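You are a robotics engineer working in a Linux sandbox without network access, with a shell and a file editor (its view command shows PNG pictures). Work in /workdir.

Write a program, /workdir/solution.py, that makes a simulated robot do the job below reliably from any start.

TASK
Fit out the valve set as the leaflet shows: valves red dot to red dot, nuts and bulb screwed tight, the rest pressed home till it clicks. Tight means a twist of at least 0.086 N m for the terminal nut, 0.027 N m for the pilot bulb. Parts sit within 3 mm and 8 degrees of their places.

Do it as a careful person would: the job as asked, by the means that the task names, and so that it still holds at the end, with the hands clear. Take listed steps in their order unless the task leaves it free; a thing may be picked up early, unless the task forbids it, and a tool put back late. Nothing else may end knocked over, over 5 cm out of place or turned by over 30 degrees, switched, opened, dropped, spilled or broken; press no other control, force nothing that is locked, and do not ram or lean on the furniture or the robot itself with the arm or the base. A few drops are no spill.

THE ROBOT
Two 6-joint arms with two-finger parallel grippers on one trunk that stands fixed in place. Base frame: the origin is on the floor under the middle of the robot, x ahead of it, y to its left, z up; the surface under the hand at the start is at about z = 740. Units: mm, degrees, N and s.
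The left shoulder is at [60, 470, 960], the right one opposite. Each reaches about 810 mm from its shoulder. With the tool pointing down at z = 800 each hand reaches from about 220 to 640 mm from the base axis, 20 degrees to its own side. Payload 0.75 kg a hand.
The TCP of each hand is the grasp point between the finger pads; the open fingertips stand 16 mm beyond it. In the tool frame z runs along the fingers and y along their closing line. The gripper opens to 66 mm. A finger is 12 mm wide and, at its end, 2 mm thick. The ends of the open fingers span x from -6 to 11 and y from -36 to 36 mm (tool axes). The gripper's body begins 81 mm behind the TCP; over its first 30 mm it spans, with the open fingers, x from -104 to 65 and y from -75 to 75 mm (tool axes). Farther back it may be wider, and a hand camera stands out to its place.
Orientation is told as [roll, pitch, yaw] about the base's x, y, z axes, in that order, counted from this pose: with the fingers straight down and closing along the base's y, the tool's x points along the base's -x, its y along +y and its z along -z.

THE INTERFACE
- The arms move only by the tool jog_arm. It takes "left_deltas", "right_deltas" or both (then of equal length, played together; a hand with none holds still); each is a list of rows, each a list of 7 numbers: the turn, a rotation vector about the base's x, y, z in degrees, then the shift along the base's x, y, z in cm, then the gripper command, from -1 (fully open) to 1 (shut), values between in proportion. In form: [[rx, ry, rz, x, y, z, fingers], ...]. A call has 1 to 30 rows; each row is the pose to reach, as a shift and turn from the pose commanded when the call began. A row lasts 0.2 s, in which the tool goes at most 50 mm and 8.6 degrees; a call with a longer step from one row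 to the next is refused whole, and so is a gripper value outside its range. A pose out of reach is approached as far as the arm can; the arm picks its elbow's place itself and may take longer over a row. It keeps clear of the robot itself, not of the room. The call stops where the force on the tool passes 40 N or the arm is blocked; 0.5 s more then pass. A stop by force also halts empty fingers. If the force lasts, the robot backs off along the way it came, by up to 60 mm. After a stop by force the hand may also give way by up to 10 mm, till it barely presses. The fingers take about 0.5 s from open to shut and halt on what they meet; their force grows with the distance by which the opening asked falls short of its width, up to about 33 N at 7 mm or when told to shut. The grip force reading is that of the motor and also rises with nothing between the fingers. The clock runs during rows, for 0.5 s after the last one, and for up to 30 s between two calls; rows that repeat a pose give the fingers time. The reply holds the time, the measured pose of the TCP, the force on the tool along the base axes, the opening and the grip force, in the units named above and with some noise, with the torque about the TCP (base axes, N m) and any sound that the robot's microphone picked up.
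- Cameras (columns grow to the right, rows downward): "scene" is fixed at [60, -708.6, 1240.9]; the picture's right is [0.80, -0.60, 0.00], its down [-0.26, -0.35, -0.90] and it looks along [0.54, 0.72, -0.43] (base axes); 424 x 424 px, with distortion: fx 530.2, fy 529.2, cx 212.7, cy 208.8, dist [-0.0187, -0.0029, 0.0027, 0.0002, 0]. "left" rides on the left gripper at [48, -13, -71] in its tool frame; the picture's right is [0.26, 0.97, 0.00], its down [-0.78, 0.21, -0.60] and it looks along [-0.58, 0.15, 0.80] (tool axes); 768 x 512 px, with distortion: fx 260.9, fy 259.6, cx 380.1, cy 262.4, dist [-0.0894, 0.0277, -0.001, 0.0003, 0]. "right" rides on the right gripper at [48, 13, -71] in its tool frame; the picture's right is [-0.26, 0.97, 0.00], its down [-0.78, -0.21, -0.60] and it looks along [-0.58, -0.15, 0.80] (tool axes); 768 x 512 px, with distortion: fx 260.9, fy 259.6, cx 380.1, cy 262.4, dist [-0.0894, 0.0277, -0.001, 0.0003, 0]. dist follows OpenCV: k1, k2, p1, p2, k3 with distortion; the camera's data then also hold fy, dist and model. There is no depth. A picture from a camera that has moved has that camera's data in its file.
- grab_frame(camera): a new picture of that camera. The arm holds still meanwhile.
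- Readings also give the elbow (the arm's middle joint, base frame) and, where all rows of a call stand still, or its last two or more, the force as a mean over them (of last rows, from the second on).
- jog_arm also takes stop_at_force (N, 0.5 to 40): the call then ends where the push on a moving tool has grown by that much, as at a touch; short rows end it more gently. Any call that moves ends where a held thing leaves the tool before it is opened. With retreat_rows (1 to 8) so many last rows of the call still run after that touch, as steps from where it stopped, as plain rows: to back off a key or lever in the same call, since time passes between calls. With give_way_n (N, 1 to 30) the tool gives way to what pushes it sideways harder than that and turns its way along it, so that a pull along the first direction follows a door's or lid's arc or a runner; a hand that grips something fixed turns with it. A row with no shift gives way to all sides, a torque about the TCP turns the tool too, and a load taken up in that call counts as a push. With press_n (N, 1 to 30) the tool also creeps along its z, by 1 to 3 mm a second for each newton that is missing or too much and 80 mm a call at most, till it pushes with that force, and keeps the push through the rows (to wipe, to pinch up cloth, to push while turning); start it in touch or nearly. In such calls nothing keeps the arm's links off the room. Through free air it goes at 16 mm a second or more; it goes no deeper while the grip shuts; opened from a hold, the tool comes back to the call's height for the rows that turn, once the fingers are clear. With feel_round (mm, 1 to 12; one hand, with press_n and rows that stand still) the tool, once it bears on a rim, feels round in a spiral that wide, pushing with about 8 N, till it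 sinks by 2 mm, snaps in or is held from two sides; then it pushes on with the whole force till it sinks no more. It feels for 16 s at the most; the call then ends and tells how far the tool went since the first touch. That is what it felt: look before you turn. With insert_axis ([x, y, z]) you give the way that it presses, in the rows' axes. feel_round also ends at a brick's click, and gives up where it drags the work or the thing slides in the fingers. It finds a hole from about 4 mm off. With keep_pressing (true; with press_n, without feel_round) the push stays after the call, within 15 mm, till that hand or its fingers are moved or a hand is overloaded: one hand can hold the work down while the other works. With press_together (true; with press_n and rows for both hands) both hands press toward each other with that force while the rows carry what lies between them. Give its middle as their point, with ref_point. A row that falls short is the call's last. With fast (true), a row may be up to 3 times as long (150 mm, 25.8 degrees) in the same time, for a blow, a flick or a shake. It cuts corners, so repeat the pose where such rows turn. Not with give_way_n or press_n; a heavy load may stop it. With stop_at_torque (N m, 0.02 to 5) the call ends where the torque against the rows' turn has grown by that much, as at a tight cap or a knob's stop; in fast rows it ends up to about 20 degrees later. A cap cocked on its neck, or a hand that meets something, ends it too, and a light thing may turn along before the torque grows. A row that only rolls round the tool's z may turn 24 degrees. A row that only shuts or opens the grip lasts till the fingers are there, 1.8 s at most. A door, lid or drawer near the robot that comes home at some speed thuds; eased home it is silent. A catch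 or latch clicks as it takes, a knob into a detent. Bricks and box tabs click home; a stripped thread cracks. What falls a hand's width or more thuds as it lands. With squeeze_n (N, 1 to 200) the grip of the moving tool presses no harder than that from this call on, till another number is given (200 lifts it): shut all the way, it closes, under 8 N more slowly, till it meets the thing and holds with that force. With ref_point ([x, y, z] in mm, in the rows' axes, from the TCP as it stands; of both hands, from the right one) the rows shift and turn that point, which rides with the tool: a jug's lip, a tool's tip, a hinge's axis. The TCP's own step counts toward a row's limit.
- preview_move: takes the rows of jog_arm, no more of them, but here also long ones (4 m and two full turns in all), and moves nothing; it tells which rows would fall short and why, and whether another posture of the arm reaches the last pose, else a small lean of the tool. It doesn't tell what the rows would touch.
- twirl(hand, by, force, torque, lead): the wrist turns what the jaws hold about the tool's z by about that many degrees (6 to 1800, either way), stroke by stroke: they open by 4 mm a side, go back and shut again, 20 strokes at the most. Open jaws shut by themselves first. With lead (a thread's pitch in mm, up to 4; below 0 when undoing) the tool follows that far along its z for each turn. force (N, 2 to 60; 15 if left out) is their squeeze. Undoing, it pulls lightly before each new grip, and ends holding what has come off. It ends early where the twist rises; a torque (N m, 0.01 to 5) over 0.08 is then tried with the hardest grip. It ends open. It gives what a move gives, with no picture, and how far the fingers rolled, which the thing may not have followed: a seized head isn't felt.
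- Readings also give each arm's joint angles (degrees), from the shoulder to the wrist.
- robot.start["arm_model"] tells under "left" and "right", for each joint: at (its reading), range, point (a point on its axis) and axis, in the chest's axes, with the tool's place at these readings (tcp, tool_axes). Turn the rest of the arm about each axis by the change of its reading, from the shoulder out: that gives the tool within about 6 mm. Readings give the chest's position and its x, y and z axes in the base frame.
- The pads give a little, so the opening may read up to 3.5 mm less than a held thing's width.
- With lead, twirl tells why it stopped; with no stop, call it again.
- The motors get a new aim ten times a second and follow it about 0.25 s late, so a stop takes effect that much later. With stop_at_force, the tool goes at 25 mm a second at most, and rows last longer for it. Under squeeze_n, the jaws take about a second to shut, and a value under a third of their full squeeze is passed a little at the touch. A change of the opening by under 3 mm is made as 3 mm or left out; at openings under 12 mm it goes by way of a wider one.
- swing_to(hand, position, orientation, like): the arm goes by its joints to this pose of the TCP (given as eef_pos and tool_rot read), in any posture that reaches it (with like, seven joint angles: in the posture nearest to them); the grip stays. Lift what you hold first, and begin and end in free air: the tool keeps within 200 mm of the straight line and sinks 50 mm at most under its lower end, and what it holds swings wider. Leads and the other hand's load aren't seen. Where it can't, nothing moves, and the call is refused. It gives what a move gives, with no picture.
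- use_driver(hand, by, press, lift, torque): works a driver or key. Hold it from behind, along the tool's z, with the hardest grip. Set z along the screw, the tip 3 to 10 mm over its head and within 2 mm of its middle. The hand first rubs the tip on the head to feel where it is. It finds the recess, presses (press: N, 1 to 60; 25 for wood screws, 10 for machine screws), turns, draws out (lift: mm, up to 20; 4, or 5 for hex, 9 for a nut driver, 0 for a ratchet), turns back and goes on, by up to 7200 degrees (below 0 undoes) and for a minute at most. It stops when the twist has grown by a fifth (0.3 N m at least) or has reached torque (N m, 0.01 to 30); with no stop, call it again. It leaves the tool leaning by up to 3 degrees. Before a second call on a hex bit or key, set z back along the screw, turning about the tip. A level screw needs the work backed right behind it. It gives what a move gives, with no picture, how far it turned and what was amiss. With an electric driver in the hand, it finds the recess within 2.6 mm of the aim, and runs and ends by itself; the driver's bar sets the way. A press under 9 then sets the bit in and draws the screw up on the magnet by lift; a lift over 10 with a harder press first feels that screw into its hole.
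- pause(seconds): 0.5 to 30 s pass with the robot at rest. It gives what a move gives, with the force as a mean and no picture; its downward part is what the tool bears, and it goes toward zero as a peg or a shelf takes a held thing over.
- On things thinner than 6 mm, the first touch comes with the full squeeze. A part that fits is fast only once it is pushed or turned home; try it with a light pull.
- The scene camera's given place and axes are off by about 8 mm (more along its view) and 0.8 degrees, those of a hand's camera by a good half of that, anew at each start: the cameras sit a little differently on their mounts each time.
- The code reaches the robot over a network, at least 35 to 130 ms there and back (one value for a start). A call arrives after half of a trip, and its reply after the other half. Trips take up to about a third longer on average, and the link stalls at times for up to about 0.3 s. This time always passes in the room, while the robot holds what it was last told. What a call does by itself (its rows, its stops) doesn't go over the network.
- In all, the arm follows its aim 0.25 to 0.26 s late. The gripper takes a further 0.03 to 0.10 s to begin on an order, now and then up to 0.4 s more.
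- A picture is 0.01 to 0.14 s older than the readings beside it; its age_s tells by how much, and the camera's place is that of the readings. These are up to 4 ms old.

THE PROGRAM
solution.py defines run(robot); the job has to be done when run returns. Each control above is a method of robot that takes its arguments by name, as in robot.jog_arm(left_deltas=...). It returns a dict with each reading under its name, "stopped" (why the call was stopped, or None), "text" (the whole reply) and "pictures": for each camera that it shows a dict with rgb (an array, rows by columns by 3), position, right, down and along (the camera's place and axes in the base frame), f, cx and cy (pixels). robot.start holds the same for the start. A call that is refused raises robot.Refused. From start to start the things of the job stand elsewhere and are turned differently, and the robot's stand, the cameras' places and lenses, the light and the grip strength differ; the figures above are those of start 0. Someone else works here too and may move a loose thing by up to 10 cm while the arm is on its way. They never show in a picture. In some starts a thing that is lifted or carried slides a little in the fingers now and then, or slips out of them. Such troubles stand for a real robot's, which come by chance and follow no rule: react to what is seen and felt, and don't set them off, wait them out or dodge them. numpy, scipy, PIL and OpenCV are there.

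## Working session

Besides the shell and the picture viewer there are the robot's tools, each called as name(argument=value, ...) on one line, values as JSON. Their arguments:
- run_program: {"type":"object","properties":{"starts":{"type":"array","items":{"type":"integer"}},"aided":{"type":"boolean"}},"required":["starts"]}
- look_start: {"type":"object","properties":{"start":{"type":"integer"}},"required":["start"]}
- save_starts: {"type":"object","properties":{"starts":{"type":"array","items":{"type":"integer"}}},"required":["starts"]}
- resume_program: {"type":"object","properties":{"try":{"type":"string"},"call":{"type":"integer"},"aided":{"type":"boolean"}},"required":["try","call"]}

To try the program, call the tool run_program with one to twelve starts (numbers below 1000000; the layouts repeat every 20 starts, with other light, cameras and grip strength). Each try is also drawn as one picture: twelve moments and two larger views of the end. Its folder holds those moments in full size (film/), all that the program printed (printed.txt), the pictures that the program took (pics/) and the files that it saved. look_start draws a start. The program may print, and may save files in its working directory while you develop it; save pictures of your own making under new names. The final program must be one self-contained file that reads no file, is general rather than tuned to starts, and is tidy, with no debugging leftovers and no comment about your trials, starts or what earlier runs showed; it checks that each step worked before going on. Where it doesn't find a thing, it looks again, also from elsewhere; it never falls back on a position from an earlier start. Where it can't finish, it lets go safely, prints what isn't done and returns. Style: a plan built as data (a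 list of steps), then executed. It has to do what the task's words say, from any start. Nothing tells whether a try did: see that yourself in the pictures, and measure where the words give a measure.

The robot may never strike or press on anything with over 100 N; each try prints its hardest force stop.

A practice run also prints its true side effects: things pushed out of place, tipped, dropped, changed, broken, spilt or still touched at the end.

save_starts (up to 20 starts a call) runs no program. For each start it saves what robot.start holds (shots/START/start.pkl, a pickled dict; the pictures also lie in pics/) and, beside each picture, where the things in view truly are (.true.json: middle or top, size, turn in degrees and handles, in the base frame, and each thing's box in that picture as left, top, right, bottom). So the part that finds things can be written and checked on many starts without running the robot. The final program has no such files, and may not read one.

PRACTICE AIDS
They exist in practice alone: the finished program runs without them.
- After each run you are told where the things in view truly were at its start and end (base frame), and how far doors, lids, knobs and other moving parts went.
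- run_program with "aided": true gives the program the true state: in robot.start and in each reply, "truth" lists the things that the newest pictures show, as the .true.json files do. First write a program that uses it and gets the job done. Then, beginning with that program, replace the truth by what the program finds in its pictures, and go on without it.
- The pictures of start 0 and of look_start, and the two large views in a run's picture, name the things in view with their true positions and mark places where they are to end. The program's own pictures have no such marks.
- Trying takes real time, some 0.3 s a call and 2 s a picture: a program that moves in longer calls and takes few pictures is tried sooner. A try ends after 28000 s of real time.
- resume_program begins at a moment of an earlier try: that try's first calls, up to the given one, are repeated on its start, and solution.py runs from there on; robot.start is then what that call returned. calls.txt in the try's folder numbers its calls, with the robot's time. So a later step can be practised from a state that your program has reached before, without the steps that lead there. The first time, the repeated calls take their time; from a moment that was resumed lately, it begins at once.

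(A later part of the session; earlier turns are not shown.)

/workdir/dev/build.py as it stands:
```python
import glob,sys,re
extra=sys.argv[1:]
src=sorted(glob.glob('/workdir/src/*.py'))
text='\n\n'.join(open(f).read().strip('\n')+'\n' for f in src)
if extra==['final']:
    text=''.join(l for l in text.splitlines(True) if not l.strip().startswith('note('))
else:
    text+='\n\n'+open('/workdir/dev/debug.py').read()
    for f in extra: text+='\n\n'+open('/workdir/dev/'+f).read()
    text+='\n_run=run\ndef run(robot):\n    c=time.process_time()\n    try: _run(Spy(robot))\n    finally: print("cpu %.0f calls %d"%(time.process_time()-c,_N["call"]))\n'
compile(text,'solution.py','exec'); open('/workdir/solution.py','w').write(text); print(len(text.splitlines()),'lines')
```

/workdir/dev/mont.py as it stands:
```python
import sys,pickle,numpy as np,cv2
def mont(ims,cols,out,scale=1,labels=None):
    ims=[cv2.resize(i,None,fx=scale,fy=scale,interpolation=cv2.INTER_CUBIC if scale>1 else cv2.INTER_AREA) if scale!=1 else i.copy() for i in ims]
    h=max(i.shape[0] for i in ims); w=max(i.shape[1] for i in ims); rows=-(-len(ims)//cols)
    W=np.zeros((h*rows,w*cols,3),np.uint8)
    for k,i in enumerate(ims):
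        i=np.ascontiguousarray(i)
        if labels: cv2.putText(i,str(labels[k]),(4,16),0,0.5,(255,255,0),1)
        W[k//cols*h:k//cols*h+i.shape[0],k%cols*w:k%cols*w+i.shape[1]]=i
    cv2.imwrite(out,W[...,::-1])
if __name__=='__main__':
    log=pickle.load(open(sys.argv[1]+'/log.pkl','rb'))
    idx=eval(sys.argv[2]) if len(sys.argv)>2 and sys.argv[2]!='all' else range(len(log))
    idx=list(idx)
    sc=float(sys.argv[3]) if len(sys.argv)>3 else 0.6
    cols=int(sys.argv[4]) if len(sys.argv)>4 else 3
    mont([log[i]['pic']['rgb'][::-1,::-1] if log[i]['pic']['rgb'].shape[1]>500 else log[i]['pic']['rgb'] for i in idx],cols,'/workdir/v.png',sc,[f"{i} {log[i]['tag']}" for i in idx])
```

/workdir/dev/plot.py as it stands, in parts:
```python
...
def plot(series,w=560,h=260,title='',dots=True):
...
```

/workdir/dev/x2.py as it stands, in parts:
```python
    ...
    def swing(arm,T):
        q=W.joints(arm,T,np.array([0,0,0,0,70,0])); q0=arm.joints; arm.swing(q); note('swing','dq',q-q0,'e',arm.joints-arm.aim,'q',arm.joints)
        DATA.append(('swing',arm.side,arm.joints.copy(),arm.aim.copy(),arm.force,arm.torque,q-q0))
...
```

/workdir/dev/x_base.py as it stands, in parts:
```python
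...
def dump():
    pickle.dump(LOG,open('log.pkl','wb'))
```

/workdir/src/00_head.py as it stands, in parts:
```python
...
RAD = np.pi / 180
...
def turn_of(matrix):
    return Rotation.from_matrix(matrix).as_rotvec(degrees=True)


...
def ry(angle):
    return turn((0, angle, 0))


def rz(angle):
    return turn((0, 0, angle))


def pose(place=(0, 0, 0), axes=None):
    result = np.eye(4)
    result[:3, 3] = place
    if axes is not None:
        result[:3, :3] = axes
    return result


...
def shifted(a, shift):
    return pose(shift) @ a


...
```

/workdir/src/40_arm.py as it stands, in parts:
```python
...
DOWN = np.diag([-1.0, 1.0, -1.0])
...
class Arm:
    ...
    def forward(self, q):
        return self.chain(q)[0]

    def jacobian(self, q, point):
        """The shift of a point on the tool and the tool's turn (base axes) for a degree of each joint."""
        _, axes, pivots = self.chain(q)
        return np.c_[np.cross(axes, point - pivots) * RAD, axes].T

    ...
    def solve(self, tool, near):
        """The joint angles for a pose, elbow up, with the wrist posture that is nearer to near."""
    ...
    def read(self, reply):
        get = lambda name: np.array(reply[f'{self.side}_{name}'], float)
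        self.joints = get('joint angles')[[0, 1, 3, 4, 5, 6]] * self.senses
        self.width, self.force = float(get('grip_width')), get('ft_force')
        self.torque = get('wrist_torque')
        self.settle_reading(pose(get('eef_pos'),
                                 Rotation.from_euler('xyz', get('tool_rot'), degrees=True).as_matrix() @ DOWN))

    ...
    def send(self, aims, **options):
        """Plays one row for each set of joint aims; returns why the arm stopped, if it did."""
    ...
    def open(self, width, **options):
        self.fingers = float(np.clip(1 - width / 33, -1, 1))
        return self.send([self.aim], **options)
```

run_program(starts=[0,2,14])

```text
start 0: the program ran to its end; ended at 56 s after 45 calls; force stops 4, the hardest at 47 N; side effects: none; picture: runs/008_start0/film.png
truly, at the start (base frame, mm): valve set case middle [566.0, -2.0, 777.0], turned -86.0 degrees; copper strap middle [503.0, -246.0, 760.0], turned -94.0 degrees; silvered valve middle [473.0, 233.0, 791.0], turned -85.0 degrees; silvered valve middle [600.0, 244.0, 791.0], turned -85.0 degrees; silvered valve middle [409.0, 228.0, 791.0], turned -85.0 degrees; blue valve middle [536.0, 239.0, 791.0], turned -85.0 degrees; red coil middle [575.0, 300.0, 787.0], turned -85.0 degrees; green coil middle [425.0, 288.0, 787.0], turned -85.0 degrees; yellow coil middle [500.0, 294.0, 787.0], turned -85.0 degrees; plug-in condenser middle [549.0, -308.0, 773.0], turned -94.0 degrees; resistor cartridge middle [553.0, -250.0, 754.0], turned -94.0 degrees; tuning wheel middle [617.0, -250.0, 758.0], turned -94.0 degrees; tuning wheel middle [613.0, -310.0, 758.0], turned -94.0 degrees; small knob middle [464.0, -240.0, 756.0], turned -94.0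 degrees; small knob middle [460.0, -299.0, 756.0], turned -94.0 degrees; terminal nut middle [423.0, -237.0, 753.0], turned -94.0 degrees
truly, at the end (base frame, mm): valve set case middle [566.0, -2.0, 777.0], turned -86.0 degrees; copper strap middle [503.0, -246.0, 760.0], turned -94.0 degrees; silvered valve middle [473.0, 233.0, 791.0], turned -85.0 degrees; silvered valve middle [600.0, 244.0, 791.0], turned -85.0 degrees; silvered valve middle [409.0, 228.0, 791.0], turned -85.0 degrees; blue valve middle [536.0, 239.0, 791.0], turned -85.0 degrees; red coil middle [575.0, 300.0, 787.0], turned -85.0 degrees; green coil middle [425.0, 288.0, 787.0], turned -85.0 degrees; yellow coil middle [500.0, 294.0, 787.0], turned -85.0 degrees; plug-in condenser middle [549.0, -308.0, 773.0], turned -94.0 degrees; resistor cartridge middle [553.0, -250.0, 754.0], turned -94.0 degrees; tuning wheel middle [617.0, -250.0, 758.0], turned -94.0 degrees; tuning wheel middle [613.0, -310.0, 758.0], turned -94.0 degrees; small knob middle [464.0, -240.0, 756.0], turned -94.0 degrees; small knob middle [460.0, -299.0, 756.0], turned -94.0 degrees; terminal nut middle [423.0, -237.0, 753.0], turned -94.0 degrees
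case [570.41  -6.88 739.92] -86.6
board [ 524.26 -277.98  739.35] -94.2
rack [507.57 256.71 740.73] -85.6
strap [ 507.19 -250.67  755.35]
valve2 [541.41 234.26 748.73]
nut0 [ 426.69 -240.82  747.35]
left [ 0.71  0.33 -0.49 -3.17 -0.38 -1.66  3.4   0.59  1.56  0.22  0.05 -0.34 -0.01 -0.06 -0.01] [0.81, 0.78, 0.84]
right [ 0.86  0.1  -0.31 -3.27 -1.34  0.66 -3.43 -0.49 -1.42 -0.15  0.17 -0.1   0.13 -0.18  0.01] [0.75, 0.84, 0.77, 0.86]
cpu 3 calls 45

start 2: the program ran to its end; ended at 56 s after 45 calls; force stops 3, the hardest at 48 N; side effects: none; picture: runs/008_start2/film.png
truly, at the start (base frame, mm): valve set case middle [502.0, -97.0, 777.0], turned -95.0 degrees; copper strap middle [537.0, -327.0, 760.0], turned -86.0 degrees; silvered valve middle [467.0, 165.0, 791.0], turned -106.0 degrees; silvered valve middle [590.0, 129.0, 791.0], turned -106.0 degrees; silvered valve middle [406.0, 183.0, 791.0], turned -106.0 degrees; blue valve middle [529.0, 147.0, 791.0], turned -106.0 degrees; red coil middle [586.0, 191.0, 787.0], turned -106.0 degrees; green coil middle [442.0, 233.0, 787.0], turned -106.0 degrees; yellow coil middle [514.0, 212.0, 787.0], turned -106.0 degrees; plug-in condenser middle [591.0, -381.0, 773.0], turned -86.0 degrees; resistor cartridge middle [586.0, -324.0, 754.0], turned -86.0 degrees; tuning wheel middle [650.0, -315.0, 758.0], turned -86.0 degrees; tuning wheel middle [655.0, -374.0, 758.0], turned -86.0 degrees; small knob middle [497.0, -327.0, 756.0], turned -86.0 degrees; small knob middle [501.0, -386.0, 756.0], turned -86.0 degrees; terminal nut middle [456.0, -330.0, 753.0], turned -86.0 degrees
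truly, at the end (base frame, mm): valve set case middle [502.0, -97.0, 777.0], turned -95.0 degrees; copper strap middle [537.0, -327.0, 760.0], turned -86.0 degrees; silvered valve middle [467.0, 165.0, 791.0], turned -106.0 degrees; silvered valve middle [590.0, 129.0, 791.0], turned -106.0 degrees; silvered valve middle [406.0, 183.0, 791.0], turned -106.0 degrees; blue valve middle [529.0, 147.0, 791.0], turned -106.0 degrees; red coil middle [586.0, 191.0, 787.0], turned -106.0 degrees; green coil middle [442.0, 233.0, 787.0], turned -106.0 degrees; yellow coil middle [514.0, 212.0, 787.0], turned -106.0 degrees; plug-in condenser middle [591.0, -381.0, 773.0], turned -86.0 degrees; resistor cartridge middle [586.0, -324.0, 754.0], turned -86.0 degrees; tuning wheel middle [650.0, -315.0, 758.0], turned -86.0 degrees; tuning wheel middle [655.0, -374.0, 758.0], turned -86.0 degrees; small knob middle [497.0, -327.0, 756.0], turned -86.0 degrees; small knob middle [501.0, -386.0, 756.0], turned -86.0 degrees; terminal nut middle [456.0, -330.0, 753.0], turned -86.0 degrees
case [498.98 -92.27 739.82] -94.7
board [ 556.93 -346.72  739.46] -84.9
rack [499.17 184.44 740.67] -105.8
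strap [ 535.71 -322.5   755.46]
valve2 [523.18 151.68 748.67]
nut0 [ 454.67 -325.64  747.46]
left [ 0.06  0.09 -0.03  0.79  2.41  2.18  0.26  1.12  1.42  0.3   0.4  -0.1   0.05 -0.12  0.02] [0.84, 0.8, 0.85]
right [-0.14  0.15 -0.15  2.47 -0.39 -2.6  -0.18 -1.26  0.36  2.02 -0.31 -0.44  0.23 -0.4  -0.01] [0.81, 0.83, 0.81, 0.87]
cpu 3 calls 45

start 14: the program ran to its end; ended at 55 s after 45 calls; force stops 3, the hardest at 49 N; side effects: none; picture: runs/008_start14/film.png
truly, at the start (base frame, mm): valve set case middle [495.0, 4.0, 777.0], turned -91.0 degrees; copper strap middle [500.0, -240.0, 760.0], turned -94.0 degrees; silvered valve middle [462.0, 229.0, 791.0], turned -93.0 degrees; silvered valve middle [590.0, 223.0, 791.0], turned -93.0 degrees; silvered valve middle [398.0, 232.0, 791.0], turned -93.0 degrees; blue valve middle [526.0, 226.0, 791.0], turned -93.0 degrees; red coil middle [572.0, 282.0, 787.0], turned -93.0 degrees; green coil middle [422.0, 289.0, 787.0], turned -93.0 degrees; yellow coil middle [497.0, 286.0, 787.0], turned -93.0 degrees; plug-in condenser middle [546.0, -301.0, 773.0], turned -94.0 degrees; resistor cartridge middle [549.0, -243.0, 754.0], turned -94.0 degrees; tuning wheel middle [614.0, -243.0, 758.0], turned -94.0 degrees; tuning wheel middle [610.0, -303.0, 758.0], turned -94.0 degrees; small knob middle [460.0, -233.0, 756.0], turned -94.0 degrees; small knob middle [456.0, -293.0, 756.0], turned -94.0 degrees; terminal nut middle [419.0, -230.0, 753.0], turned -94.0 degrees
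truly, at the end (base frame, mm): valve set case middle [495.0, 4.0, 777.0], turned -91.0 degrees; copper strap middle [500.0, -240.0, 760.0], turned -94.0 degrees; silvered valve middle [462.0, 229.0, 791.0], turned -93.0 degrees; silvered valve middle [590.0, 223.0, 791.0], turned -93.0 degrees; silvered valve middle [398.0, 232.0, 791.0], turned -93.0 degrees; blue valve middle [526.0, 226.0, 791.0], turned -93.0 degrees; red coil middle [572.0, 282.0, 787.0], turned -93.0 degrees; green coil middle [422.0, 289.0, 787.0], turned -93.0 degrees; yellow coil middle [497.0, 286.0, 787.0], turned -93.0 degrees; plug-in condenser middle [546.0, -301.0, 773.0], turned -94.0 degrees; resistor cartridge middle [549.0, -243.0, 754.0], turned -94.0 degrees; tuning wheel middle [614.0, -243.0, 758.0], turned -94.0 degrees; tuning wheel middle [610.0, -303.0, 758.0], turned -94.0 degrees; small knob middle [460.0, -233.0, 756.0], turned -94.0 degrees; small knob middle [456.0, -293.0, 756.0], turned -94.0 degrees; terminal nut middle [419.0, -230.0, 753.0], turned -94.0 degrees
case [498.54   4.18 739.8 ] -91.3
board [ 520.68 -266.86  739.55] -93.9
rack [499.29 252.92 740.64] -92.9
strap [ 503.52 -239.61  755.55]
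valve2 [530.   226.35 748.64]
nut0 [ 422.98 -230.05  747.55]
left [-0.1   0.33 -0.18 -0.04 -1.6  -1.5  -0.97  1.69  1.78  0.94 -0.43 -0.66  0.   -0.26 -0.  ] [0.84, 0.84, 0.82]
right [-0.24 -0.27  0.02  1.14 -0.72  4.91  0.89 -1.63 -1.59  0.26  0.35 -0.31 -0.03  0.02  0.03] [0.83, 0.82, 0.83, 0.86]
cpu 3 calls 45
```

```bash
cd /workdir; cut -c1-260 runs/008_start0/log.txt
```

```text
1 swing l t1.4 [421.2, 248.4, 999.3] F [4.6, -3.4, 0.4] T [0.02, 0.04, 0.07] w 66.0 0.1   
  [1] swing dq [ 20.1  -11.77  11.68   2.76  -5.45  19.33] e [-0.11  1.58 -0.04  0.03  0.22 -0.2 ] q [-32.82  10.48  88.31   2.8   77.19 -33.43]
  [2] cal True sup 0.81 n 262
  [2] find rack sup 0.58 n 588 [0.58]
3 swing r t3.3 [421.4, -287.9, 1000.3] F [4.4, 3.5, 1.6] T [0.01, 0.02, -0.08] w 66.0 0.1   
  [3] swing dq [-14.    -5.78  11.81  -2.48 -11.74 -13.27] e [-0.04  1.67 -0.33  0.44  0.51  0.22] q [27.68  6.78 93.1  -1.96 75.96 28.45]
  [4] cal True sup 0.75 n 265
  [4] find board sup 0.59 n 777 [0.59]
5 swing r t5.2 [386.6, -71.3, 1000.1] F [-4.6, -6.0, -1.8] T [0.02, -0.06, 0.1] w 66.0 0.0   
  [5] swing dq [ 24.41  22.66 -33.44  -1.56   9.63  15.01] e [-0.13  0.48  1.1   0.28 -0.01 -0.67] q [51.96 28.82 60.32 -3.32 85.55 42.76]
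  [6] cal True sup 0.84 n 265
  [6] find case sup 0.63 n 544 [0.63]
  [6] track board sup 0.56 n 557 [-3.31 10.54 -0.6   0.15  0.11  0.22]
7 swing r t7.1 [503.9, -73.2, 916.8] F [1.1, 0.2, 2.5] T [-0.06, 0.02, -0.08] w 66.0 0.1   
  [7] swing dq [ -9.71  11.     0.19   1.96 -23.55 -29.61] e [-0.06  0.56  0.   -0.05  0.41  0.37] q [42.2  39.32 59.89 -1.36 62.38 13.53]
  [8] track case sup 0.64 n 872 [ 0.38  0.01 -0.15 -0.07  0.12 -0.1 ]
  [8] track board sup 0.57 n 482 [-0.06  0.25 -0.3   0.31 -0.11 -0.04]
9 swing r t8.7 [494.0, -275.2, 865.5] F [5.6, 2.3, -1.1] T [-0.02, -0.05, 0.11] w 66.0 0.0   
  [9] swing dq [-19.18  -8.94  23.     4.82   5.98   9.02] e [-0.08  2.05 -0.19 -0.28 -0.07 -0.14] q [22.93 31.39 82.23  3.19 68.24 22.33]
  [10] track board sup 0.58 n 967 [-0.31 -0.51  0.25  0.07  0.06 -0.08]
  [10] track case sup 0.58 n 191 [-0.3  -0.39  0.46 -0.06  0.1   0.17]
11 swing l t10.6 [510.5, 52.9, 910.9] F [-7.2, 6.8, -1.2] T [-0.03, 0.1, 0.1] w 66.0 0.1   
  [11] swing dq [-12.52  34.35 -36.43   6.19 -12.77  17.85] e [-0.02  0.62  0.96 -0.13  0.51 -0.5 ] q [-45.4   44.3   52.37   8.87  64.97 -16.11]
  [12] track case sup 0.61 n 938 [ -1.94 -20.18  -0.26  -0.27   0.21  -0.25]
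  [12] track rack sup 0.60 n 289 [ 0.19  0.79  1.37  0.02  0.11 -0.01]
13 swing l t12.5 [436.4, 254.3, 927.3] F [5.2, -4.0, -0.4] T [-0.03, -0.09, -0.12] w 66.0 0.0   
  [13] swing dq [ 14.34 -26.26  38.69  -5.84   6.72 -12.44] e [-0.2   1.77 -0.11  0.24 -0.02  0.24] q [-31.25  18.72  90.4    3.29  71.61 -28.32]
  [14] track rack sup 0.55 n 728 [-0.73  0.24 -0.02  0.11 -0.01 -0.01]
  [14] track case sup 0.48 n 202 [-0.06  0.94 -0.73  0.26 -0.11  0.09]
15 swing r t14.7 [299.9, -328.5, 869.6] F [4.1, 1.1, -0.2] T [-0.03, 0.05, 0.1] w 66.0 0.1   
  [15] swing dq [  5.97 -32.89  49.71   0.4  -17.17   6.56] e [-0.34  1.24 -0.22 -0.19  0.2  -0.1 ] q [ 28.6   -1.41 131.27   3.45  51.36  28.84]
16 jog_a r7 t16.6 [299.4, -329.3, 790.1] F [1.7, -0.2, 2.5] T [0.0, 0.02, -0.04] w 66.0 0.1   
  [16] line miss [-0.03 -0.4  -0.16  0.07 -0.26 -0.04] err [2.99 1.64 2.44] e [-0.34  0.    0.04 -0.04  0.04 -0.  ] q [ 28.86  11.47 135.84   4.    33.46  28.32]
17 jog_a r2 t17.8 [297.9, -330.9, 768.3] F [1.3, -0.2, 1.5] T [-0.02, 0.06, -0.03] w 66.0 0.1   
  [17] line miss [-0.01  0.03 -0.11  0.02  0.17 -0.11] err [1.22 0.59 0.49] e [-0.36  0.15 -0.17  0.47  0.29 -0.8 ] q [ 28.87  15.83 136.02   4.03  29.69  28.34]
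18 jog_a r1 t18.6 [297.6, -332.0, 761.5] F [0.8, -0.4, 1.7] T [0.0, 0.09, 0.0] w 66.0 0.0   
  [18] line miss [ 0.    0.11 -0.03 -0.07 -0.06  0.16] err [ 0.85 -0.2  -0.31] e [-0.27  0.25 -0.09 -0.17  0.17 -0.  ] q [ 28.98  17.12 136.19   3.4   28.23  29.18]
19 jog_a r1 t19.4 [297.4, -331.6, 757.3] F [1.0, -1.4, 11.7] T [-0.51, 0.11, -0.13] w 66.0 0.0   
  [19] line miss [ 0.   -0.3  -0.   -0.13  0.14  0.08] err [0.56 0.33 1.48] e [-0.05 -0.08 -0.04 -0.49  0.33  0.6 ] q [ 29.03  17.94 136.28   3.65  27.2   28.75]
20 jog_a r4 t20.8 [297.5, -331.7, 757.2] F [1.5, -0.1, 19.9] T [-0.8, 0.26, -0.12] w 66.0 0.0   
  [20] push (0, 0, 0) (0, 0, 0) e [-0.07 -0.24 -0.12 -0.49  0.31  0.49] dq [-0.02  0.01  0.01 -0.01 -0.05 -0.11] tip [ 297.72 -329.77  739.37]
21 jog_a r4 t22.2 [297.5, -331.8, 757.3] F [-1.3, -0.4, 21.4] T [-0.68, 0.21, -0.02] w 66.0 0.1   
  [21] push (0, 0, -5) (0, 0, 0) e [-0.14 -0.57 -0.24 -0.3   0.36  0.27] dq [-0.1  -0.02  0.04  0.17 -0.07 -0.33] tip [ 297.71 -329.88  739.46]
22 jog_a r4 t23.6 [297.5, -331.9, 757.3] F [1.1, -0.9, 27.3] T [-1.06, 0.22, -0.03] w 66.0 0.0   
  [22] push (0, 0, -10) (0, 0, 0) e [-0.18 -0.88 -0.37 -0.22  0.39  0.17] dq [-0.14 -0.03  0.07  0.23 -0.1  -0.43] tip [ 297.69 -329.97  739.47]
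23 jog_a r4 t25.0 [297.6, -332.0, 757.3] F [-0.9, -2.0, 37.0] T [-1.3, 0.1, -0.09] w 66.0 0.0   
  [23] push (0, 0, -20) (0, 0, 0) e [-0.23 -1.48 -0.65 -0.13  0.45  0.07] dq [-0.18 -0.05  0.1   0.3  -0.17 -0.53] tip [ 297.8  -330.06  739.47]
24 jog_a r4 t26.2 [297.4, -331.6, 757.3] F [-2.0, -0.9, 0.2] T [0.02, -0.05, 0.02] w 65.8 0.0  stopped in row 4 (right hand): the force on the tool passed its limit at 46 N (the readings are from after the stop); the commanded pose is now the measured one ['st
  [24] push (8, 0, -20) (0, 0, 0) e [-0.02  0.71  0.29 -0.07 -0.01  0.07] dq [-0.03 -0.05  0.11  0.13 -0.2  -0.13] tip [ 297.62 -329.63  739.48]
25 jog_a r4 t27.6 [296.5, -332.9, 757.7] F [10.9, -2.1, 24.6] T [0.18, -0.46, 0.3] w 66.0 0.1   ['stops so far: 1, the hardest at 46 N']
  [25] push (-8, 0, -20) (0, 0, 0) e [-1.66 -1.91 -1.46 -0.75 -1.58 -0.83] dq [-0.13 -0.14  0.15 -0.07  0.21 -1.44] tip [ 296.7  -331.13  739.85]
26 jog_a r4 t29.0 [296.2, -332.0, 757.6] F [-1.3, 0.8, 3.8] T [0.28, -0.04, 0.03] w 66.0 0.1  stopped in row 4 (right hand): the force on the tool passed its limit at 47 N (the readings are from after the stop); the commanded pose is now the measured one ['sto
  [26] push (0, 8, -20) (0, 0, 0) e [-0.02  0.71  0.29 -0.07 -0.01  0.07] dq [ 0.09 -0.13  0.16 -0.12  0.1  -1.2 ] tip [ 296.41 -330.18  739.75]
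27 jog_a r4 t30.4 [296.5, -332.8, 757.5] F [-1.9, 9.9, 33.1] T [-0.77, -0.1, 0.3] w 64.8 0.1   ['stops so far: 2, the hardest at 47 N']
  [27] push (0, -8, -20) (0, 0, 0) e [ 2.21 -1.69 -1.12  0.39 -0.29 -0.55] dq [-0.23 -0.08  0.1   0.29  0.25 -1.29] tip [ 296.65 -331.04  739.63]
28 jog_a r4 t32.0 [296.1, -331.7, 757.4] F [-1.9, 0.1, 2.7] T [0.21, -0.02, 0.05] w 66.0 0.0  stopped in row 4 (right hand): the force on the tool passed its limit at 42 N (the readings are from after the stop); the commanded pose is now the measured one ['sto
  [28] push (0, 0, -20) (0, 0, 0.3) e [-0.02  0.71  0.29 -0.07 -0.01  0.07] dq [ 0.04 -0.05  0.07  0.19  0.23 -1.21] tip [ 296.25 -329.91  739.55]
29 jog_a r4 t33.5 [296.5, -332.1, 757.4] F [-1.4, 0.9, 2.6] T [0.21, -0.06, -0.15] w 66.0 0.1  stopped in row 4 (right hand): the force on the tool passed its limit at 44 N (the readings are from after the stop); the commanded pose is now the measured one ['st
  [29] push (0, 0, -20) (0, 0, -0.3) e [-0.02  0.71  0.29 -0.07 -0.01  0.07] dq [ 0.08 -0.11  0.2  -0.22 -0.06 -0.02] tip [ 296.73 -330.19  739.57]
30 jog_a r3 t34.7 [296.9, -332.2, 757.6] F [-1.0, -1.0, 22.4] T [-0.81, 0.01, 0.01] w 66.0 0.1   ['stops so far: 4, the hardest at 47 N']
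31 jog_a r10 t37.3 [291.9, -331.4, 866.8] F [-0.4, -1.1, -3.7] T [0.03, -0.04, 0.05] w 66.0 0.1   ['stops so far: 4, the hardest at 47 N']
  [31] line miss [-0.01 -0.5   0.78 -0.07 -0.06 -0.45] err [-3.36 -2.85 -0.67] e [-0.34  0.91  1.37  0.   -0.37 -0.83] q [ 28.87  -2.06 132.77   3.46  51.09  28.5 ]
32 swing r t38.5 [343.8, -298.5, 950.0] F [-3.8, -2.9, -2.0] T [-0.04, -0.04, 0.03] w 66.0 0.0   ['stops so far: 4, the hardest at 47 N']
  [32] swing dq [  0.27   1.98 -21.22   0.11  19.02   0.77] e [-0.08  0.1   1.34 -0.05 -0.39 -0.18] q [ 29.09  -0.34 112.06   3.64  69.79  29.33]
33 jog_a l1 t39.7 [434.9, 255.4, 927.5] F [1.4, -1.3, 0.1] T [0.05, 0.02, 0.04] w 0.0 23.4   ['stops so far: 4, the hardest at 47 N']
34 swing l t41.2 [522.0, 95.4, 916.9] F [-5.0, 4.7, 0.2] T [0.06, 0.0, 0.03] w 0.0 23.1   ['stops so far: 4, the hardest at 47 N']
  [34] swing dq [ -8.37  12.62 -11.02  -1.08 -36.71  31.87] e [ 0.1   0.36  1.24  0.06  0.34 -0.45] q [-39.45  30.24  80.63   2.16  35.05   3.03]
35 jog_a l7 t43.2 [523.1, 90.7, 834.9] F [0.5, 0.2, 1.9] T [0.03, 0.07, -0.01] w 0.0 23.4   ['stops so far: 4, the hardest at 47 N']
  [35] line miss [ 0.    0.04 -0.07  0.02  0.13  0.05] err [ 0.04  0.17 -0.28] e [ 0.26  0.44  0.13  0.3   0.43 -0.39] q [-39.54  38.09  84.03   1.68  23.57   4.07]
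36 jog_a l2 t44.2 [522.7, 89.4, 815.0] F [1.2, 0.0, 1.6] T [0.04, 0.05, -0.04] w 0.0 24.0   ['stops so far: 4, the hardest at 47 N']
  [36] line miss [-0.    0.13 -0.12  0.12  0.3  -0.04] err [-0.13 -0.78 -0.26] e [ 0.13  0.56 -0.12  0.8   0.69 -0.73] q [-39.68  40.33  84.21   1.99  21.2    3.89]
37 jog_a l1 t45.0 [522.2, 88.9, 810.2] F [-0.9, -1.2, 2.0] T [0.05, 0.05, 0.03] w 0.0 23.8   ['stops so far: 4, the hardest at 47 N']
  [37] line miss [-0.   -0.09  0.1  -0.46 -0.6   0.32] err [-0.37 -1.07  1.01] e [-0.27  0.36  0.36 -0.42 -0.    0.38] q [-39.58  40.71  84.85   0.62  19.57   5.1 ]
38 jog_a l1 t45.8 [523.0, 89.0, 808.8] F [-6.1, 4.9, 7.7] T [0.07, 0.1, -0.05] w 0.0 23.7   ['stops so far: 4, the hardest at 47 N']
  [38] line miss [ 0.   -0.52  0.05 -0.37 -0.02  0.48] err [ 0.46 -0.91  5.59] e [-0.25 -0.16  0.93 -1.    0.03  1.31] q [-39.54  40.94  84.79   0.8   19.3    4.97]
39 jog_a l4 t47.2 [523.7, 89.0, 808.7] F [-5.6, 4.1, 8.8] T [-0.03, -0.02, 0.0] w 0.0 23.9   ['stops so far: 4, the hardest at 47 N']
  [39] push (0, 0, 0) (0, 0, 0) e [-0.27 -0.44  0.41 -0.45 -0.32  0.39] dq [-0.02  0.11 -0.24  0.55  0.21 -0.92] tip [536.98  86.18 795.69]
40 jog_a l4 t48.7 [524.0, 89.1, 808.7] F [-4.2, 2.4, 14.9] T [0.03, 0.09, -0.06] w 0.0 23.5   ['stops so far: 4, the hardest at 47 N']
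  [40] push (0, 0, -5) (0, 0, 0) e [-0.24 -0.95 -0.57 -0.61 -0.37  0.61] dq [ 0.02  0.26 -0.76  0.39  1.09 -0.71] tip [537.09  86.24 795.63]
41 jog_a l4 t50.1 [524.0, 89.2, 808.8] F [-2.2, 1.1, 16.8] T [-0.16, -0.16, -0.01] w 0.0 22.8   ['stops so far: 4, the hardest at 47 N']
  [41] push (0, 0, -10) (0, 0, 0) e [-0.32 -1.64 -0.94  0.21 -1.43 -0.56] dq [-0.07  0.22 -0.67  1.2   0.97 -1.89] tip [537.1   86.38 795.69]
42 jog_a l4 t51.5 [523.9, 89.4, 808.9] F [4.9, -3.7, 23.5] T [-0.36, -0.4, 0.02] w 0.0 23.6   ['stops so far: 4, the hardest at 47 N']
  [42] push (0, 0, -20) (0, 0, 0) e [-0.25 -2.94 -2.02 -0.37 -2.91  0.39] dq [ 0.01  0.23 -0.84  0.61  1.37 -0.95] tip [536.9   86.54 795.8 ]
43 jog_a l4 t52.9 [523.3, 90.4, 809.1] F [8.7, -7.3, 31.7] T [-0.51, -0.57, 0.0] w 0.0 24.4   ['stops so far: 4, the hardest at 47 N']
  [43] push (0, 0, -30) (0, 0, 0) e [-0.31 -4.3  -3.18  0.39 -3.88 -0.45] dq [-0.06  0.19 -1.08  1.37  2.28 -1.8 ] tip [536.07  87.55 795.87]
44 jog_a l3 t54.1 [524.6, 88.6, 809.0] F [-5.6, 3.1, 11.9] T [0.1, 0.21, -0.05] w 0.0 23.6   ['stops so far: 4, the hardest at 47 N']
45 jog_a l9 t56.5 [522.5, 96.1, 905.7] F [0.0, -0.1, -2.8] T [-0.04, -0.06, -0.01] w 0.0 23.8   ['stops so far: 4, the hardest at 47 N']
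  [45] line miss [ 0.    0.54  0.37  0.41  0.61 -0.48] err [-1.89  4.01 -9.41] e [-0.2   2.04  1.14 -0.08  0.18  0.02] q [-39.49  31.52  80.26   2.75  35.33   2.48]
```

```bash
cd /workdir; cat > dev/lib2.py <<'E'
import glob,pickle,sys,os,time,json
os.chdir('/workdir'); sys.path.insert(0,'/workdir/dev')
for _f in sorted(glob.glob('src/*.py'))+['dev/debug.py']: exec(compile(open(_f).read(),_f,'exec'))
from mont import mont
class Fake:
    def __init__(s,n=0): s.start=pickle.load(open('shots/%d/start.pkl'%n,'rb'))
E
cat > dev/t13.py <<'E'
from lib2 import *
A={s:Arm(Fake(),s) for s in('left','right')}
D=[d for r in(0,2,14) for d in pickle.load(open('runs/008_start%d/data.pkl'%r,'rb'))]
rows=[]
for tag,side,q,aim,F,T,x in D:
    a=A[side]; e=q-aim
    if np.allclose(e[:2],[-.02,.71],atol=.02): continue
    tau=a.jacobian(q,a.forward(q)[:3,3]).T@np.r_[F/RAD/1000,T]
    lever=a.jacobian(q,a.forward(q)[:3,3])[2]/RAD/1000
    rows.append((tag,side,e,tau,lever,q))
import matplotlib
E
python dev/t13.py 2>&1 | tail -1; cat dev/plot.py
```

```text
ModuleNotFoundError: No module named 'matplotlib'
import numpy as np, cv2
COL=[(200,0,0),(0,140,0),(0,0,220),(200,130,0),(150,0,170),(0,160,170),(0,0,0)]
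def plot(series,w=560,h=260,title='',dots=True):
    im=np.full((h,w,3),255,np.uint8)
    xs=np.concatenate([np.asarray(s[0],float) for s in series]); ys=np.concatenate([np.asarray(s[1],float) for s in series])
    x0,x1,y0,y1=xs.min(),xs.max()+1e-9,ys.min(),ys.max()+1e-9
    f=lambda x,y:np.c_[45+(np.asarray(x,float)-x0)/(x1-x0)*(w-55),h-20-(np.asarray(y,float)-y0)/(y1-y0)*(h-40)].astype(np.int32)
    for v in np.linspace(y0,y1,5):
        p=f([x0,x1],[v,v]); cv2.line(im,tuple(p[0]),tuple(p[1]),(220,220,220)); cv2.putText(im,f'{v:.3g}',(1,p[0][1]+4),0,.35,(0,0,0))
    if y0<0<y1: p=f([x0,x1],[0,0]); cv2.line(im,tuple(p[0]),tuple(p[1]),(120,120,120))
    for v in np.linspace(x0,x1,6):
        p=f([v],[y0]); cv2.putText(im,f'{v:.3g}',(p[0][0]-12,h-5),0,.35,(0,0,0))
    for k,s in enumerate(series):
        P=f(s[0],s[1])
        if dots!='only': cv2.polylines(im,[P],False,COL[k%7],1,cv2.LINE_AA)
        if dots:
            for p in P: cv2.circle(im,tuple(p),2,COL[k%7],-1)
    cv2.putText(im,title,(50,13),0,.45,(0,0,0)); return im
```

```bash
cd /workdir; sed -i '$d' dev/t13.py; cat >> dev/t13.py <<'E'
from plot import plot
ims=[]
for j in range(6):
    ser=[]
    for tag in('swing','line','push'):
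        for side in('left','right'):
            r=[x for x in rows if x[0]==tag and x[1]==side]; ser.append(([x[2][j] for x in r],[x[3][j] for x in r]))
    ims.append(plot(ser,title='J%d tau vs e'%(j+1),dots='only',w=480,h=300))
    X=np.array([[x[2][j],1,x[4][j]] for x in rows]); y=np.array([x[3][j] for x in rows])
    c=np.linalg.lstsq(X,y,rcond=None)[0]; print(j,'K %.1f'%(c[0]/RAD),c[1:],'rms',np.std(X@c-y))
cv2.imwrite('v.png',np.vstack([np.hstack(ims[:3]),np.hstack(ims[3:])]))
E
cd dev; python t13.py
```

```text
0 K 69.2 [0.04 0.  ] rms 0.2726467653606888
1 K 209.6 [-1.77  3.43] rms 1.784943013578996
2 K 227.4 [-0.77  3.62] rms 1.0088646657451439
3 K 20.7 [-0.03  0.22] rms 0.203601520680762
4 K 78.7 [-0.06  2.85] rms 0.7595843957702565
5 K 5.9 [ 0.01 -0.  ] rms 0.09043255756740771
```

View /workdir/v.png

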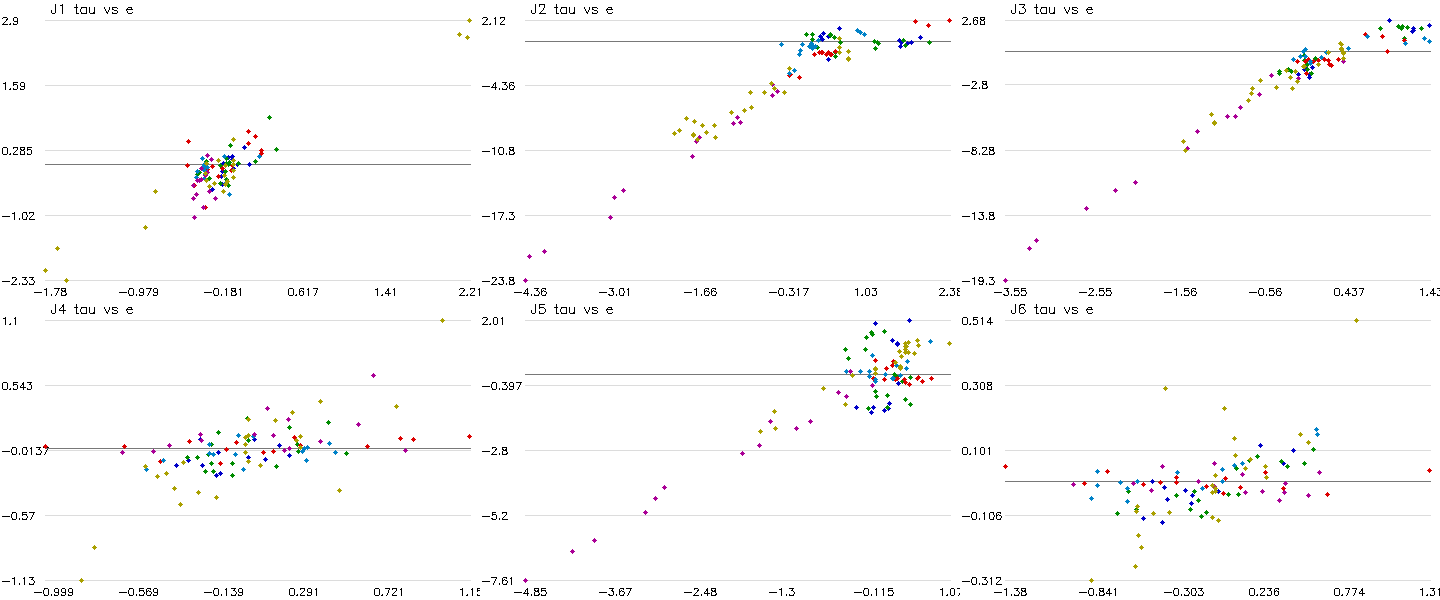

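```bash
cd /workdir; sed -n '/^def run/,$p' runs/006_start14/solution.py | cut -c1-220; head -c 5000 runs/006_start14/printed.txt
```

```text
def run(robot):
    side='right'; D=[]
    def rd(r):
        q=q6(r,side); return ik(side,np.array(r[side+'_eef_pos']),rpy2R(r[side+'_tool_rot']),q)
    st={}
    def rec(r,tag):
        D.append(dict(tag=tag,qc=st['q'].copy(),q=rd(r),t=r['time'],F=r[side+'_ft_force'],T=r[side+'_wrist_torque'],text=r['text']))
    def jog(q,n=1,hold=1,tag=''):
        p0,R0=fk(side,st['q']); rows=[]
        for i in range(1,n+1):
            p,R=fk(side,st['q']+(q-st['q'])*i/n)
            rows.append([float(x) for x in np.r_[Rot.from_matrix(R@R0.T).as_rotvec(degrees=True),(p-p0)/10,-1]])
        r=robot.jog_arm(right_deltas=rows+[rows[-1]]*hold); st['q']=q.copy(); rec(r,tag)
    robot.jog_arm(left_deltas=[[0,0,0,0,3*i,0,-1] for i in range(1,11)])
    for q0 in ([25,25,85,0,70,25.],[40,55,45,0,50,10.]):
        q0=np.array(q0); p,R=fk(side,q0); st['q']=q0.copy()
        r=robot.swing_to(hand=side,position=[float(x) for x in p],orientation=[float(x) for x in R2rpy(R)]); rec(r,'swing'); print(r['text'])
        for k in range(3): rec(robot.pause(seconds=2),'pause')
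        for j in range(6):
            for d in [.3]*6+[-.3]*12+[.3]*6:
                q=st['q'].copy(); q[j]+=d*(1 if j<3 else 1.5); jog(q,tag=f'j{j}')
        for k in range(3): rec(robot.pause(seconds=3),'pause')
    pickle.dump(D,open('D.pkl','wb'))
time: 4.0
left_eef_pos: [276.1, 389.1, 1090.7]
left_tool_rot: [0.3, 0.6, -0.1]
left_ft_force: [2.7, -2.8, 3.0]
left_wrist_torque: [0.0, -0.06, 0.04]
left_grip_width: 66.0
left_grasp_force: 0.0
left_joint angles: [20.5, -23.5, 0.0, 107.5, 0.0, 96.7, 20.4]
left_elbow: [-1.1, 493.0, 1259.0]
right_eef_pos: [477.6, -275.8, 901.1]
right_tool_rot: [-0.2, 0.6, -0.2]
right_ft_force: [-0.1, 0.5, 2.0]
right_wrist_torque: [-0.06, 0.04, -0.06]
right_grip_width: 66.0
right_grasp_force: 0.1
right_joint angles: [24.9, 25.3, 0.0, 85.2, 0.1, 70.2, 25.0]
right_elbow: [224.9, -393.2, 1205.9]
chest position: [0.1, -0.0, 959.9]
chest axes: [[1.0, 0.0, 0.0], [0.0, 1.0, 0.0], [0.0, 0.0, 1.0]]
time: 161.6
left_eef_pos: [274.9, 391.1, 1090.3]
left_tool_rot: [0.3, 0.7, 0.0]
left_ft_force: [0.4, 0.6, 0.5]
left_wrist_torque: [-0.02, -0.01, 0.0]
left_grip_width: 66.0
left_grasp_force: 0.0
left_joint angles: [20.2, -23.9, 0.0, 107.8, -0.1, 96.8, 20.1]
left_elbow: [-3.0, 492.9, 1258.1]
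right_eef_pos: [572.3, -40.1, 843.1]
right_tool_rot: [5.5, -27.5, 28.4]
right_ft_force: [-6.8, -7.0, 0.3]
right_wrist_torque: [0.06, 0.08, -0.05]
right_grip_width: 66.0
right_grasp_force: 0.1
right_joint angles: [39.9, 55.7, 0.0, 46.0, 0.2, 50.4, 10.1]
right_elbow: [276.0, -288.9, 1080.0]
chest position: [0.1, -0.0, 959.9]
chest axes: [[1.0, 0.0, 0.0], [0.0, 1.0, 0.0], [0.0, 0.0, 1.0]]
```

```bash
cd /workdir; cat > dev/x3.py <<'E'
def lean(place,az,tilt): return pose(place,rz(az)@ry(-tilt)@DOWN)
def run(robot):
    L=Arm(robot,'left'); R=Arm(robot,'right'); near=np.array([0,0,0,0,70,0]); D={}
    L.swing(L.solve(lean((350,300,1000),0,0),near))
    for name,T in(('near',lean((480,-280,860),0,0)),('far',lean((580,-50,860),35,25))):
        q=R.solve(T,near); R.swing(R.solve(shifted(T,(0,0,30)),near)); R.swing(q)
        def rec(tag): D.setdefault((name,tag),[]).append(np.r_[(R.told-T)[:3,3],turn_of(R.told[:3,:3]@T[:3,:3].T),R.joints-R.aim,R.force])
        a0=R.aim.copy(); up=a0+R.solve(shifted(T,(0,0,8)),q)-q
        for k in range(14): R.send([a0]); rec('zero1')
        for k in range(10): R.send([a0]*6); rec('zero6')
        for k in range(10): R.swing(q); rec('swing')
        for k in range(10): R.send([up]); R.send([(up+a0)/2,a0]); rec('updown')
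        for k in range(10): R.send([up]); R.swing(q); rec('updown swing')
        for k in range(10): R.send([up]); R.send([(up+a0)/2,a0],stop_at_force=30); rec('updown saf')
    pickle.dump(D,open('D.pkl','wb'))
    for k,v in D.items(): v=np.array(v); print(k,'sd',v.std(0)[:12],'\n      diff',np.diff(v,axis=0).std(0)[:12]/2**.5,'\n      mean',v.mean(0)[:12])
E
python dev/build.py x3.py
```

```text
1076 lines
```

run_program(starts=[14])

```text
start 14: the program ran to its end; ended at 177 s after 193 calls; force stops 0; side effects: none; picture: runs/009_start14/film.png
truly, at the start (base frame, mm): valve set case middle [495.0, 4.0, 777.0], turned -91.0 degrees; copper strap middle [500.0, -240.0, 760.0], turned -94.0 degrees; silvered valve middle [462.0, 229.0, 791.0], turned -93.0 degrees; silvered valve middle [590.0, 223.0, 791.0], turned -93.0 degrees; silvered valve middle [398.0, 232.0, 791.0], turned -93.0 degrees; blue valve middle [526.0, 226.0, 791.0], turned -93.0 degrees; red coil middle [572.0, 282.0, 787.0], turned -93.0 degrees; green coil middle [422.0, 289.0, 787.0], turned -93.0 degrees; yellow coil middle [497.0, 286.0, 787.0], turned -93.0 degrees; plug-in condenser middle [546.0, -301.0, 773.0], turned -94.0 degrees; resistor cartridge middle [549.0, -243.0, 754.0], turned -94.0 degrees; tuning wheel middle [614.0, -243.0, 758.0], turned -94.0 degrees; tuning wheel middle [610.0, -303.0, 758.0], turned -94.0 degrees; small knob middle [460.0, -233.0, 756.0], turned -94.0 degrees; small knob middle [456.0, -293.0, 756.0], turned -94.0 degrees; terminal nut middle [419.0, -230.0, 753.0], turned -94.0 degrees
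truly, at the end (base frame, mm): valve set case middle [495.0, 4.0, 777.0], turned -91.0 degrees; copper strap middle [500.0, -240.0, 760.0], turned -94.0 degrees; silvered valve middle [462.0, 229.0, 791.0], turned -93.0 degrees; silvered valve middle [590.0, 223.0, 791.0], turned -93.0 degrees; silvered valve middle [398.0, 232.0, 791.0], turned -93.0 degrees; blue valve middle [526.0, 226.0, 791.0], turned -93.0 degrees; red coil middle [572.0, 282.0, 787.0], turned -93.0 degrees; green coil middle [422.0, 289.0, 787.0], turned -93.0 degrees; yellow coil middle [497.0, 286.0, 787.0], turned -93.0 degrees; plug-in condenser middle [546.0, -301.0, 773.0], turned -94.0 degrees; resistor cartridge middle [549.0, -243.0, 754.0], turned -94.0 degrees; tuning wheel middle [614.0, -243.0, 758.0], turned -94.0 degrees; tuning wheel middle [610.0, -303.0, 758.0], turned -94.0 degrees; small knob middle [460.0, -233.0, 756.0], turned -94.0 degrees; small knob middle [456.0, -293.0, 756.0], turned -94.0 degrees; terminal nut middle [419.0, -230.0, 753.0], turned -94.0 degrees
    0.69  0.26  0.03  0.26  0.28]
('near', 'swing') sd [0.09 0.05 0.13 0.02 0.02 0.01 0.01 0.02 0.02 0.02 0.02 0.01] 
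      diff [0.06 0.03 0.03 0.01 0.01 0.   0.01 0.01 0.02 0.01 0.01 0.01] 
      mean [ 0.64  0.3   3.68  0.11 -0.23 -0.29 -0.    0.75  0.32  0.01  0.27  0.28]
('near', 'updown') sd [0.24 0.19 0.22 0.01 0.06 0.01 0.02 0.02 0.05 0.02 0.05 0.02] 
      diff [0.24 0.21 0.18 0.02 0.06 0.01 0.02 0.02 0.04 0.02 0.05 0.01] 
      mean [ 1.61  0.74  4.83  0.21 -0.33 -0.27 -0.02  0.76  0.05  0.06  0.4   0.22]
('near', 'updown swing') sd [0.28 0.16 0.14 0.02 0.08 0.03 0.02 0.02 0.04 0.02 0.07 0.02] 
      diff [0.21 0.12 0.15 0.01 0.03 0.01 0.02 0.02 0.04 0.01 0.04 0.02] 
      mean [ 1.55  0.65  4.89  0.22 -0.35 -0.22 -0.03  0.72  0.1   0.06  0.36  0.16]
('near', 'updown saf') sd [0.15 0.09 0.14 0.01 0.05 0.   0.01 0.01 0.03 0.01 0.05 0.01] 
      diff [0.14 0.09 0.07 0.01 0.05 0.   0.01 0.02 0.02 0.01 0.05 0.01] 
      mean [ 1.69  0.74  5.25  0.23 -0.38 -0.2  -0.02  0.7   0.07  0.05  0.39  0.15]
('far', 'zero1') sd [0.19 0.12 0.9  0.07 0.05 0.02 0.01 0.05 0.06 0.02 0.03 0.03] 
      diff [0.08 0.06 0.13 0.01 0.01 0.01 0.01 0.01 0.02 0.01 0.02 0.01] 
      mean [ 0.76 -0.09  5.41  0.28 -0.15  0.04 -0.1   0.74  0.25  0.2   0.31 -0.19]
('far', 'zero6') sd [0.19 0.16 0.75 0.05 0.07 0.01 0.01 0.04 0.05 0.01 0.01 0.02] 
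      diff [0.07 0.07 0.11 0.01 0.02 0.01 0.   0.02 0.03 0.   0.01 0.01] 
      mean [ 0.25 -0.47  2.5   0.1   0.03  0.06 -0.09  0.9   0.42  0.18  0.23 -0.19]
('far', 'swing') sd [0.19 0.08 0.24 0.02 0.03 0.01 0.02 0.01 0.02 0.   0.01 0.01] 
      diff [0.09 0.05 0.04 0.01 0.01 0.   0.01 0.   0.01 0.   0.01 0.  ] 
      mean [-0.03 -0.65  0.98  0.02  0.15  0.08 -0.09  1.01  0.46  0.21  0.23 -0.22]
('far', 'updown') sd [0.28 0.21 0.73 0.05 0.07 0.01 0.01 0.02 0.14 0.   0.12 0.01] 
      diff [0.25 0.19 0.66 0.05 0.07 0.01 0.01 0.02 0.12 0.   0.12 0.01] 
      mean [ 0.22 -0.32  2.15  0.06  0.1   0.08 -0.08  1.05  0.18  0.2   0.41 -0.22]
('far', 'updown swing') sd [0.29 0.2  0.86 0.05 0.06 0.02 0.01 0.02 0.15 0.01 0.08 0.02] 
      diff [0.35 0.21 1.05 0.06 0.08 0.01 0.01 0.02 0.18 0.01 0.09 0.01] 
      mean [ 0.23 -0.11  2.13  0.06  0.07  0.14 -0.07  1.07  0.14  0.21  0.39 -0.26]
('far', 'updown saf') sd [0.24 0.18 0.69 0.04 0.06 0.01 0.01 0.02 0.12 0.   0.08 0.01] 
      diff [0.28 0.23 0.85 0.05 0.07 0.   0.01 0.02 0.15 0.   0.08 0.01] 
      mean [ 0.03 -0.17  1.76  0.04  0.11  0.15 -0.07  1.07  0.21  0.21  0.38 -0.27]
cpu 1 calls 193
```

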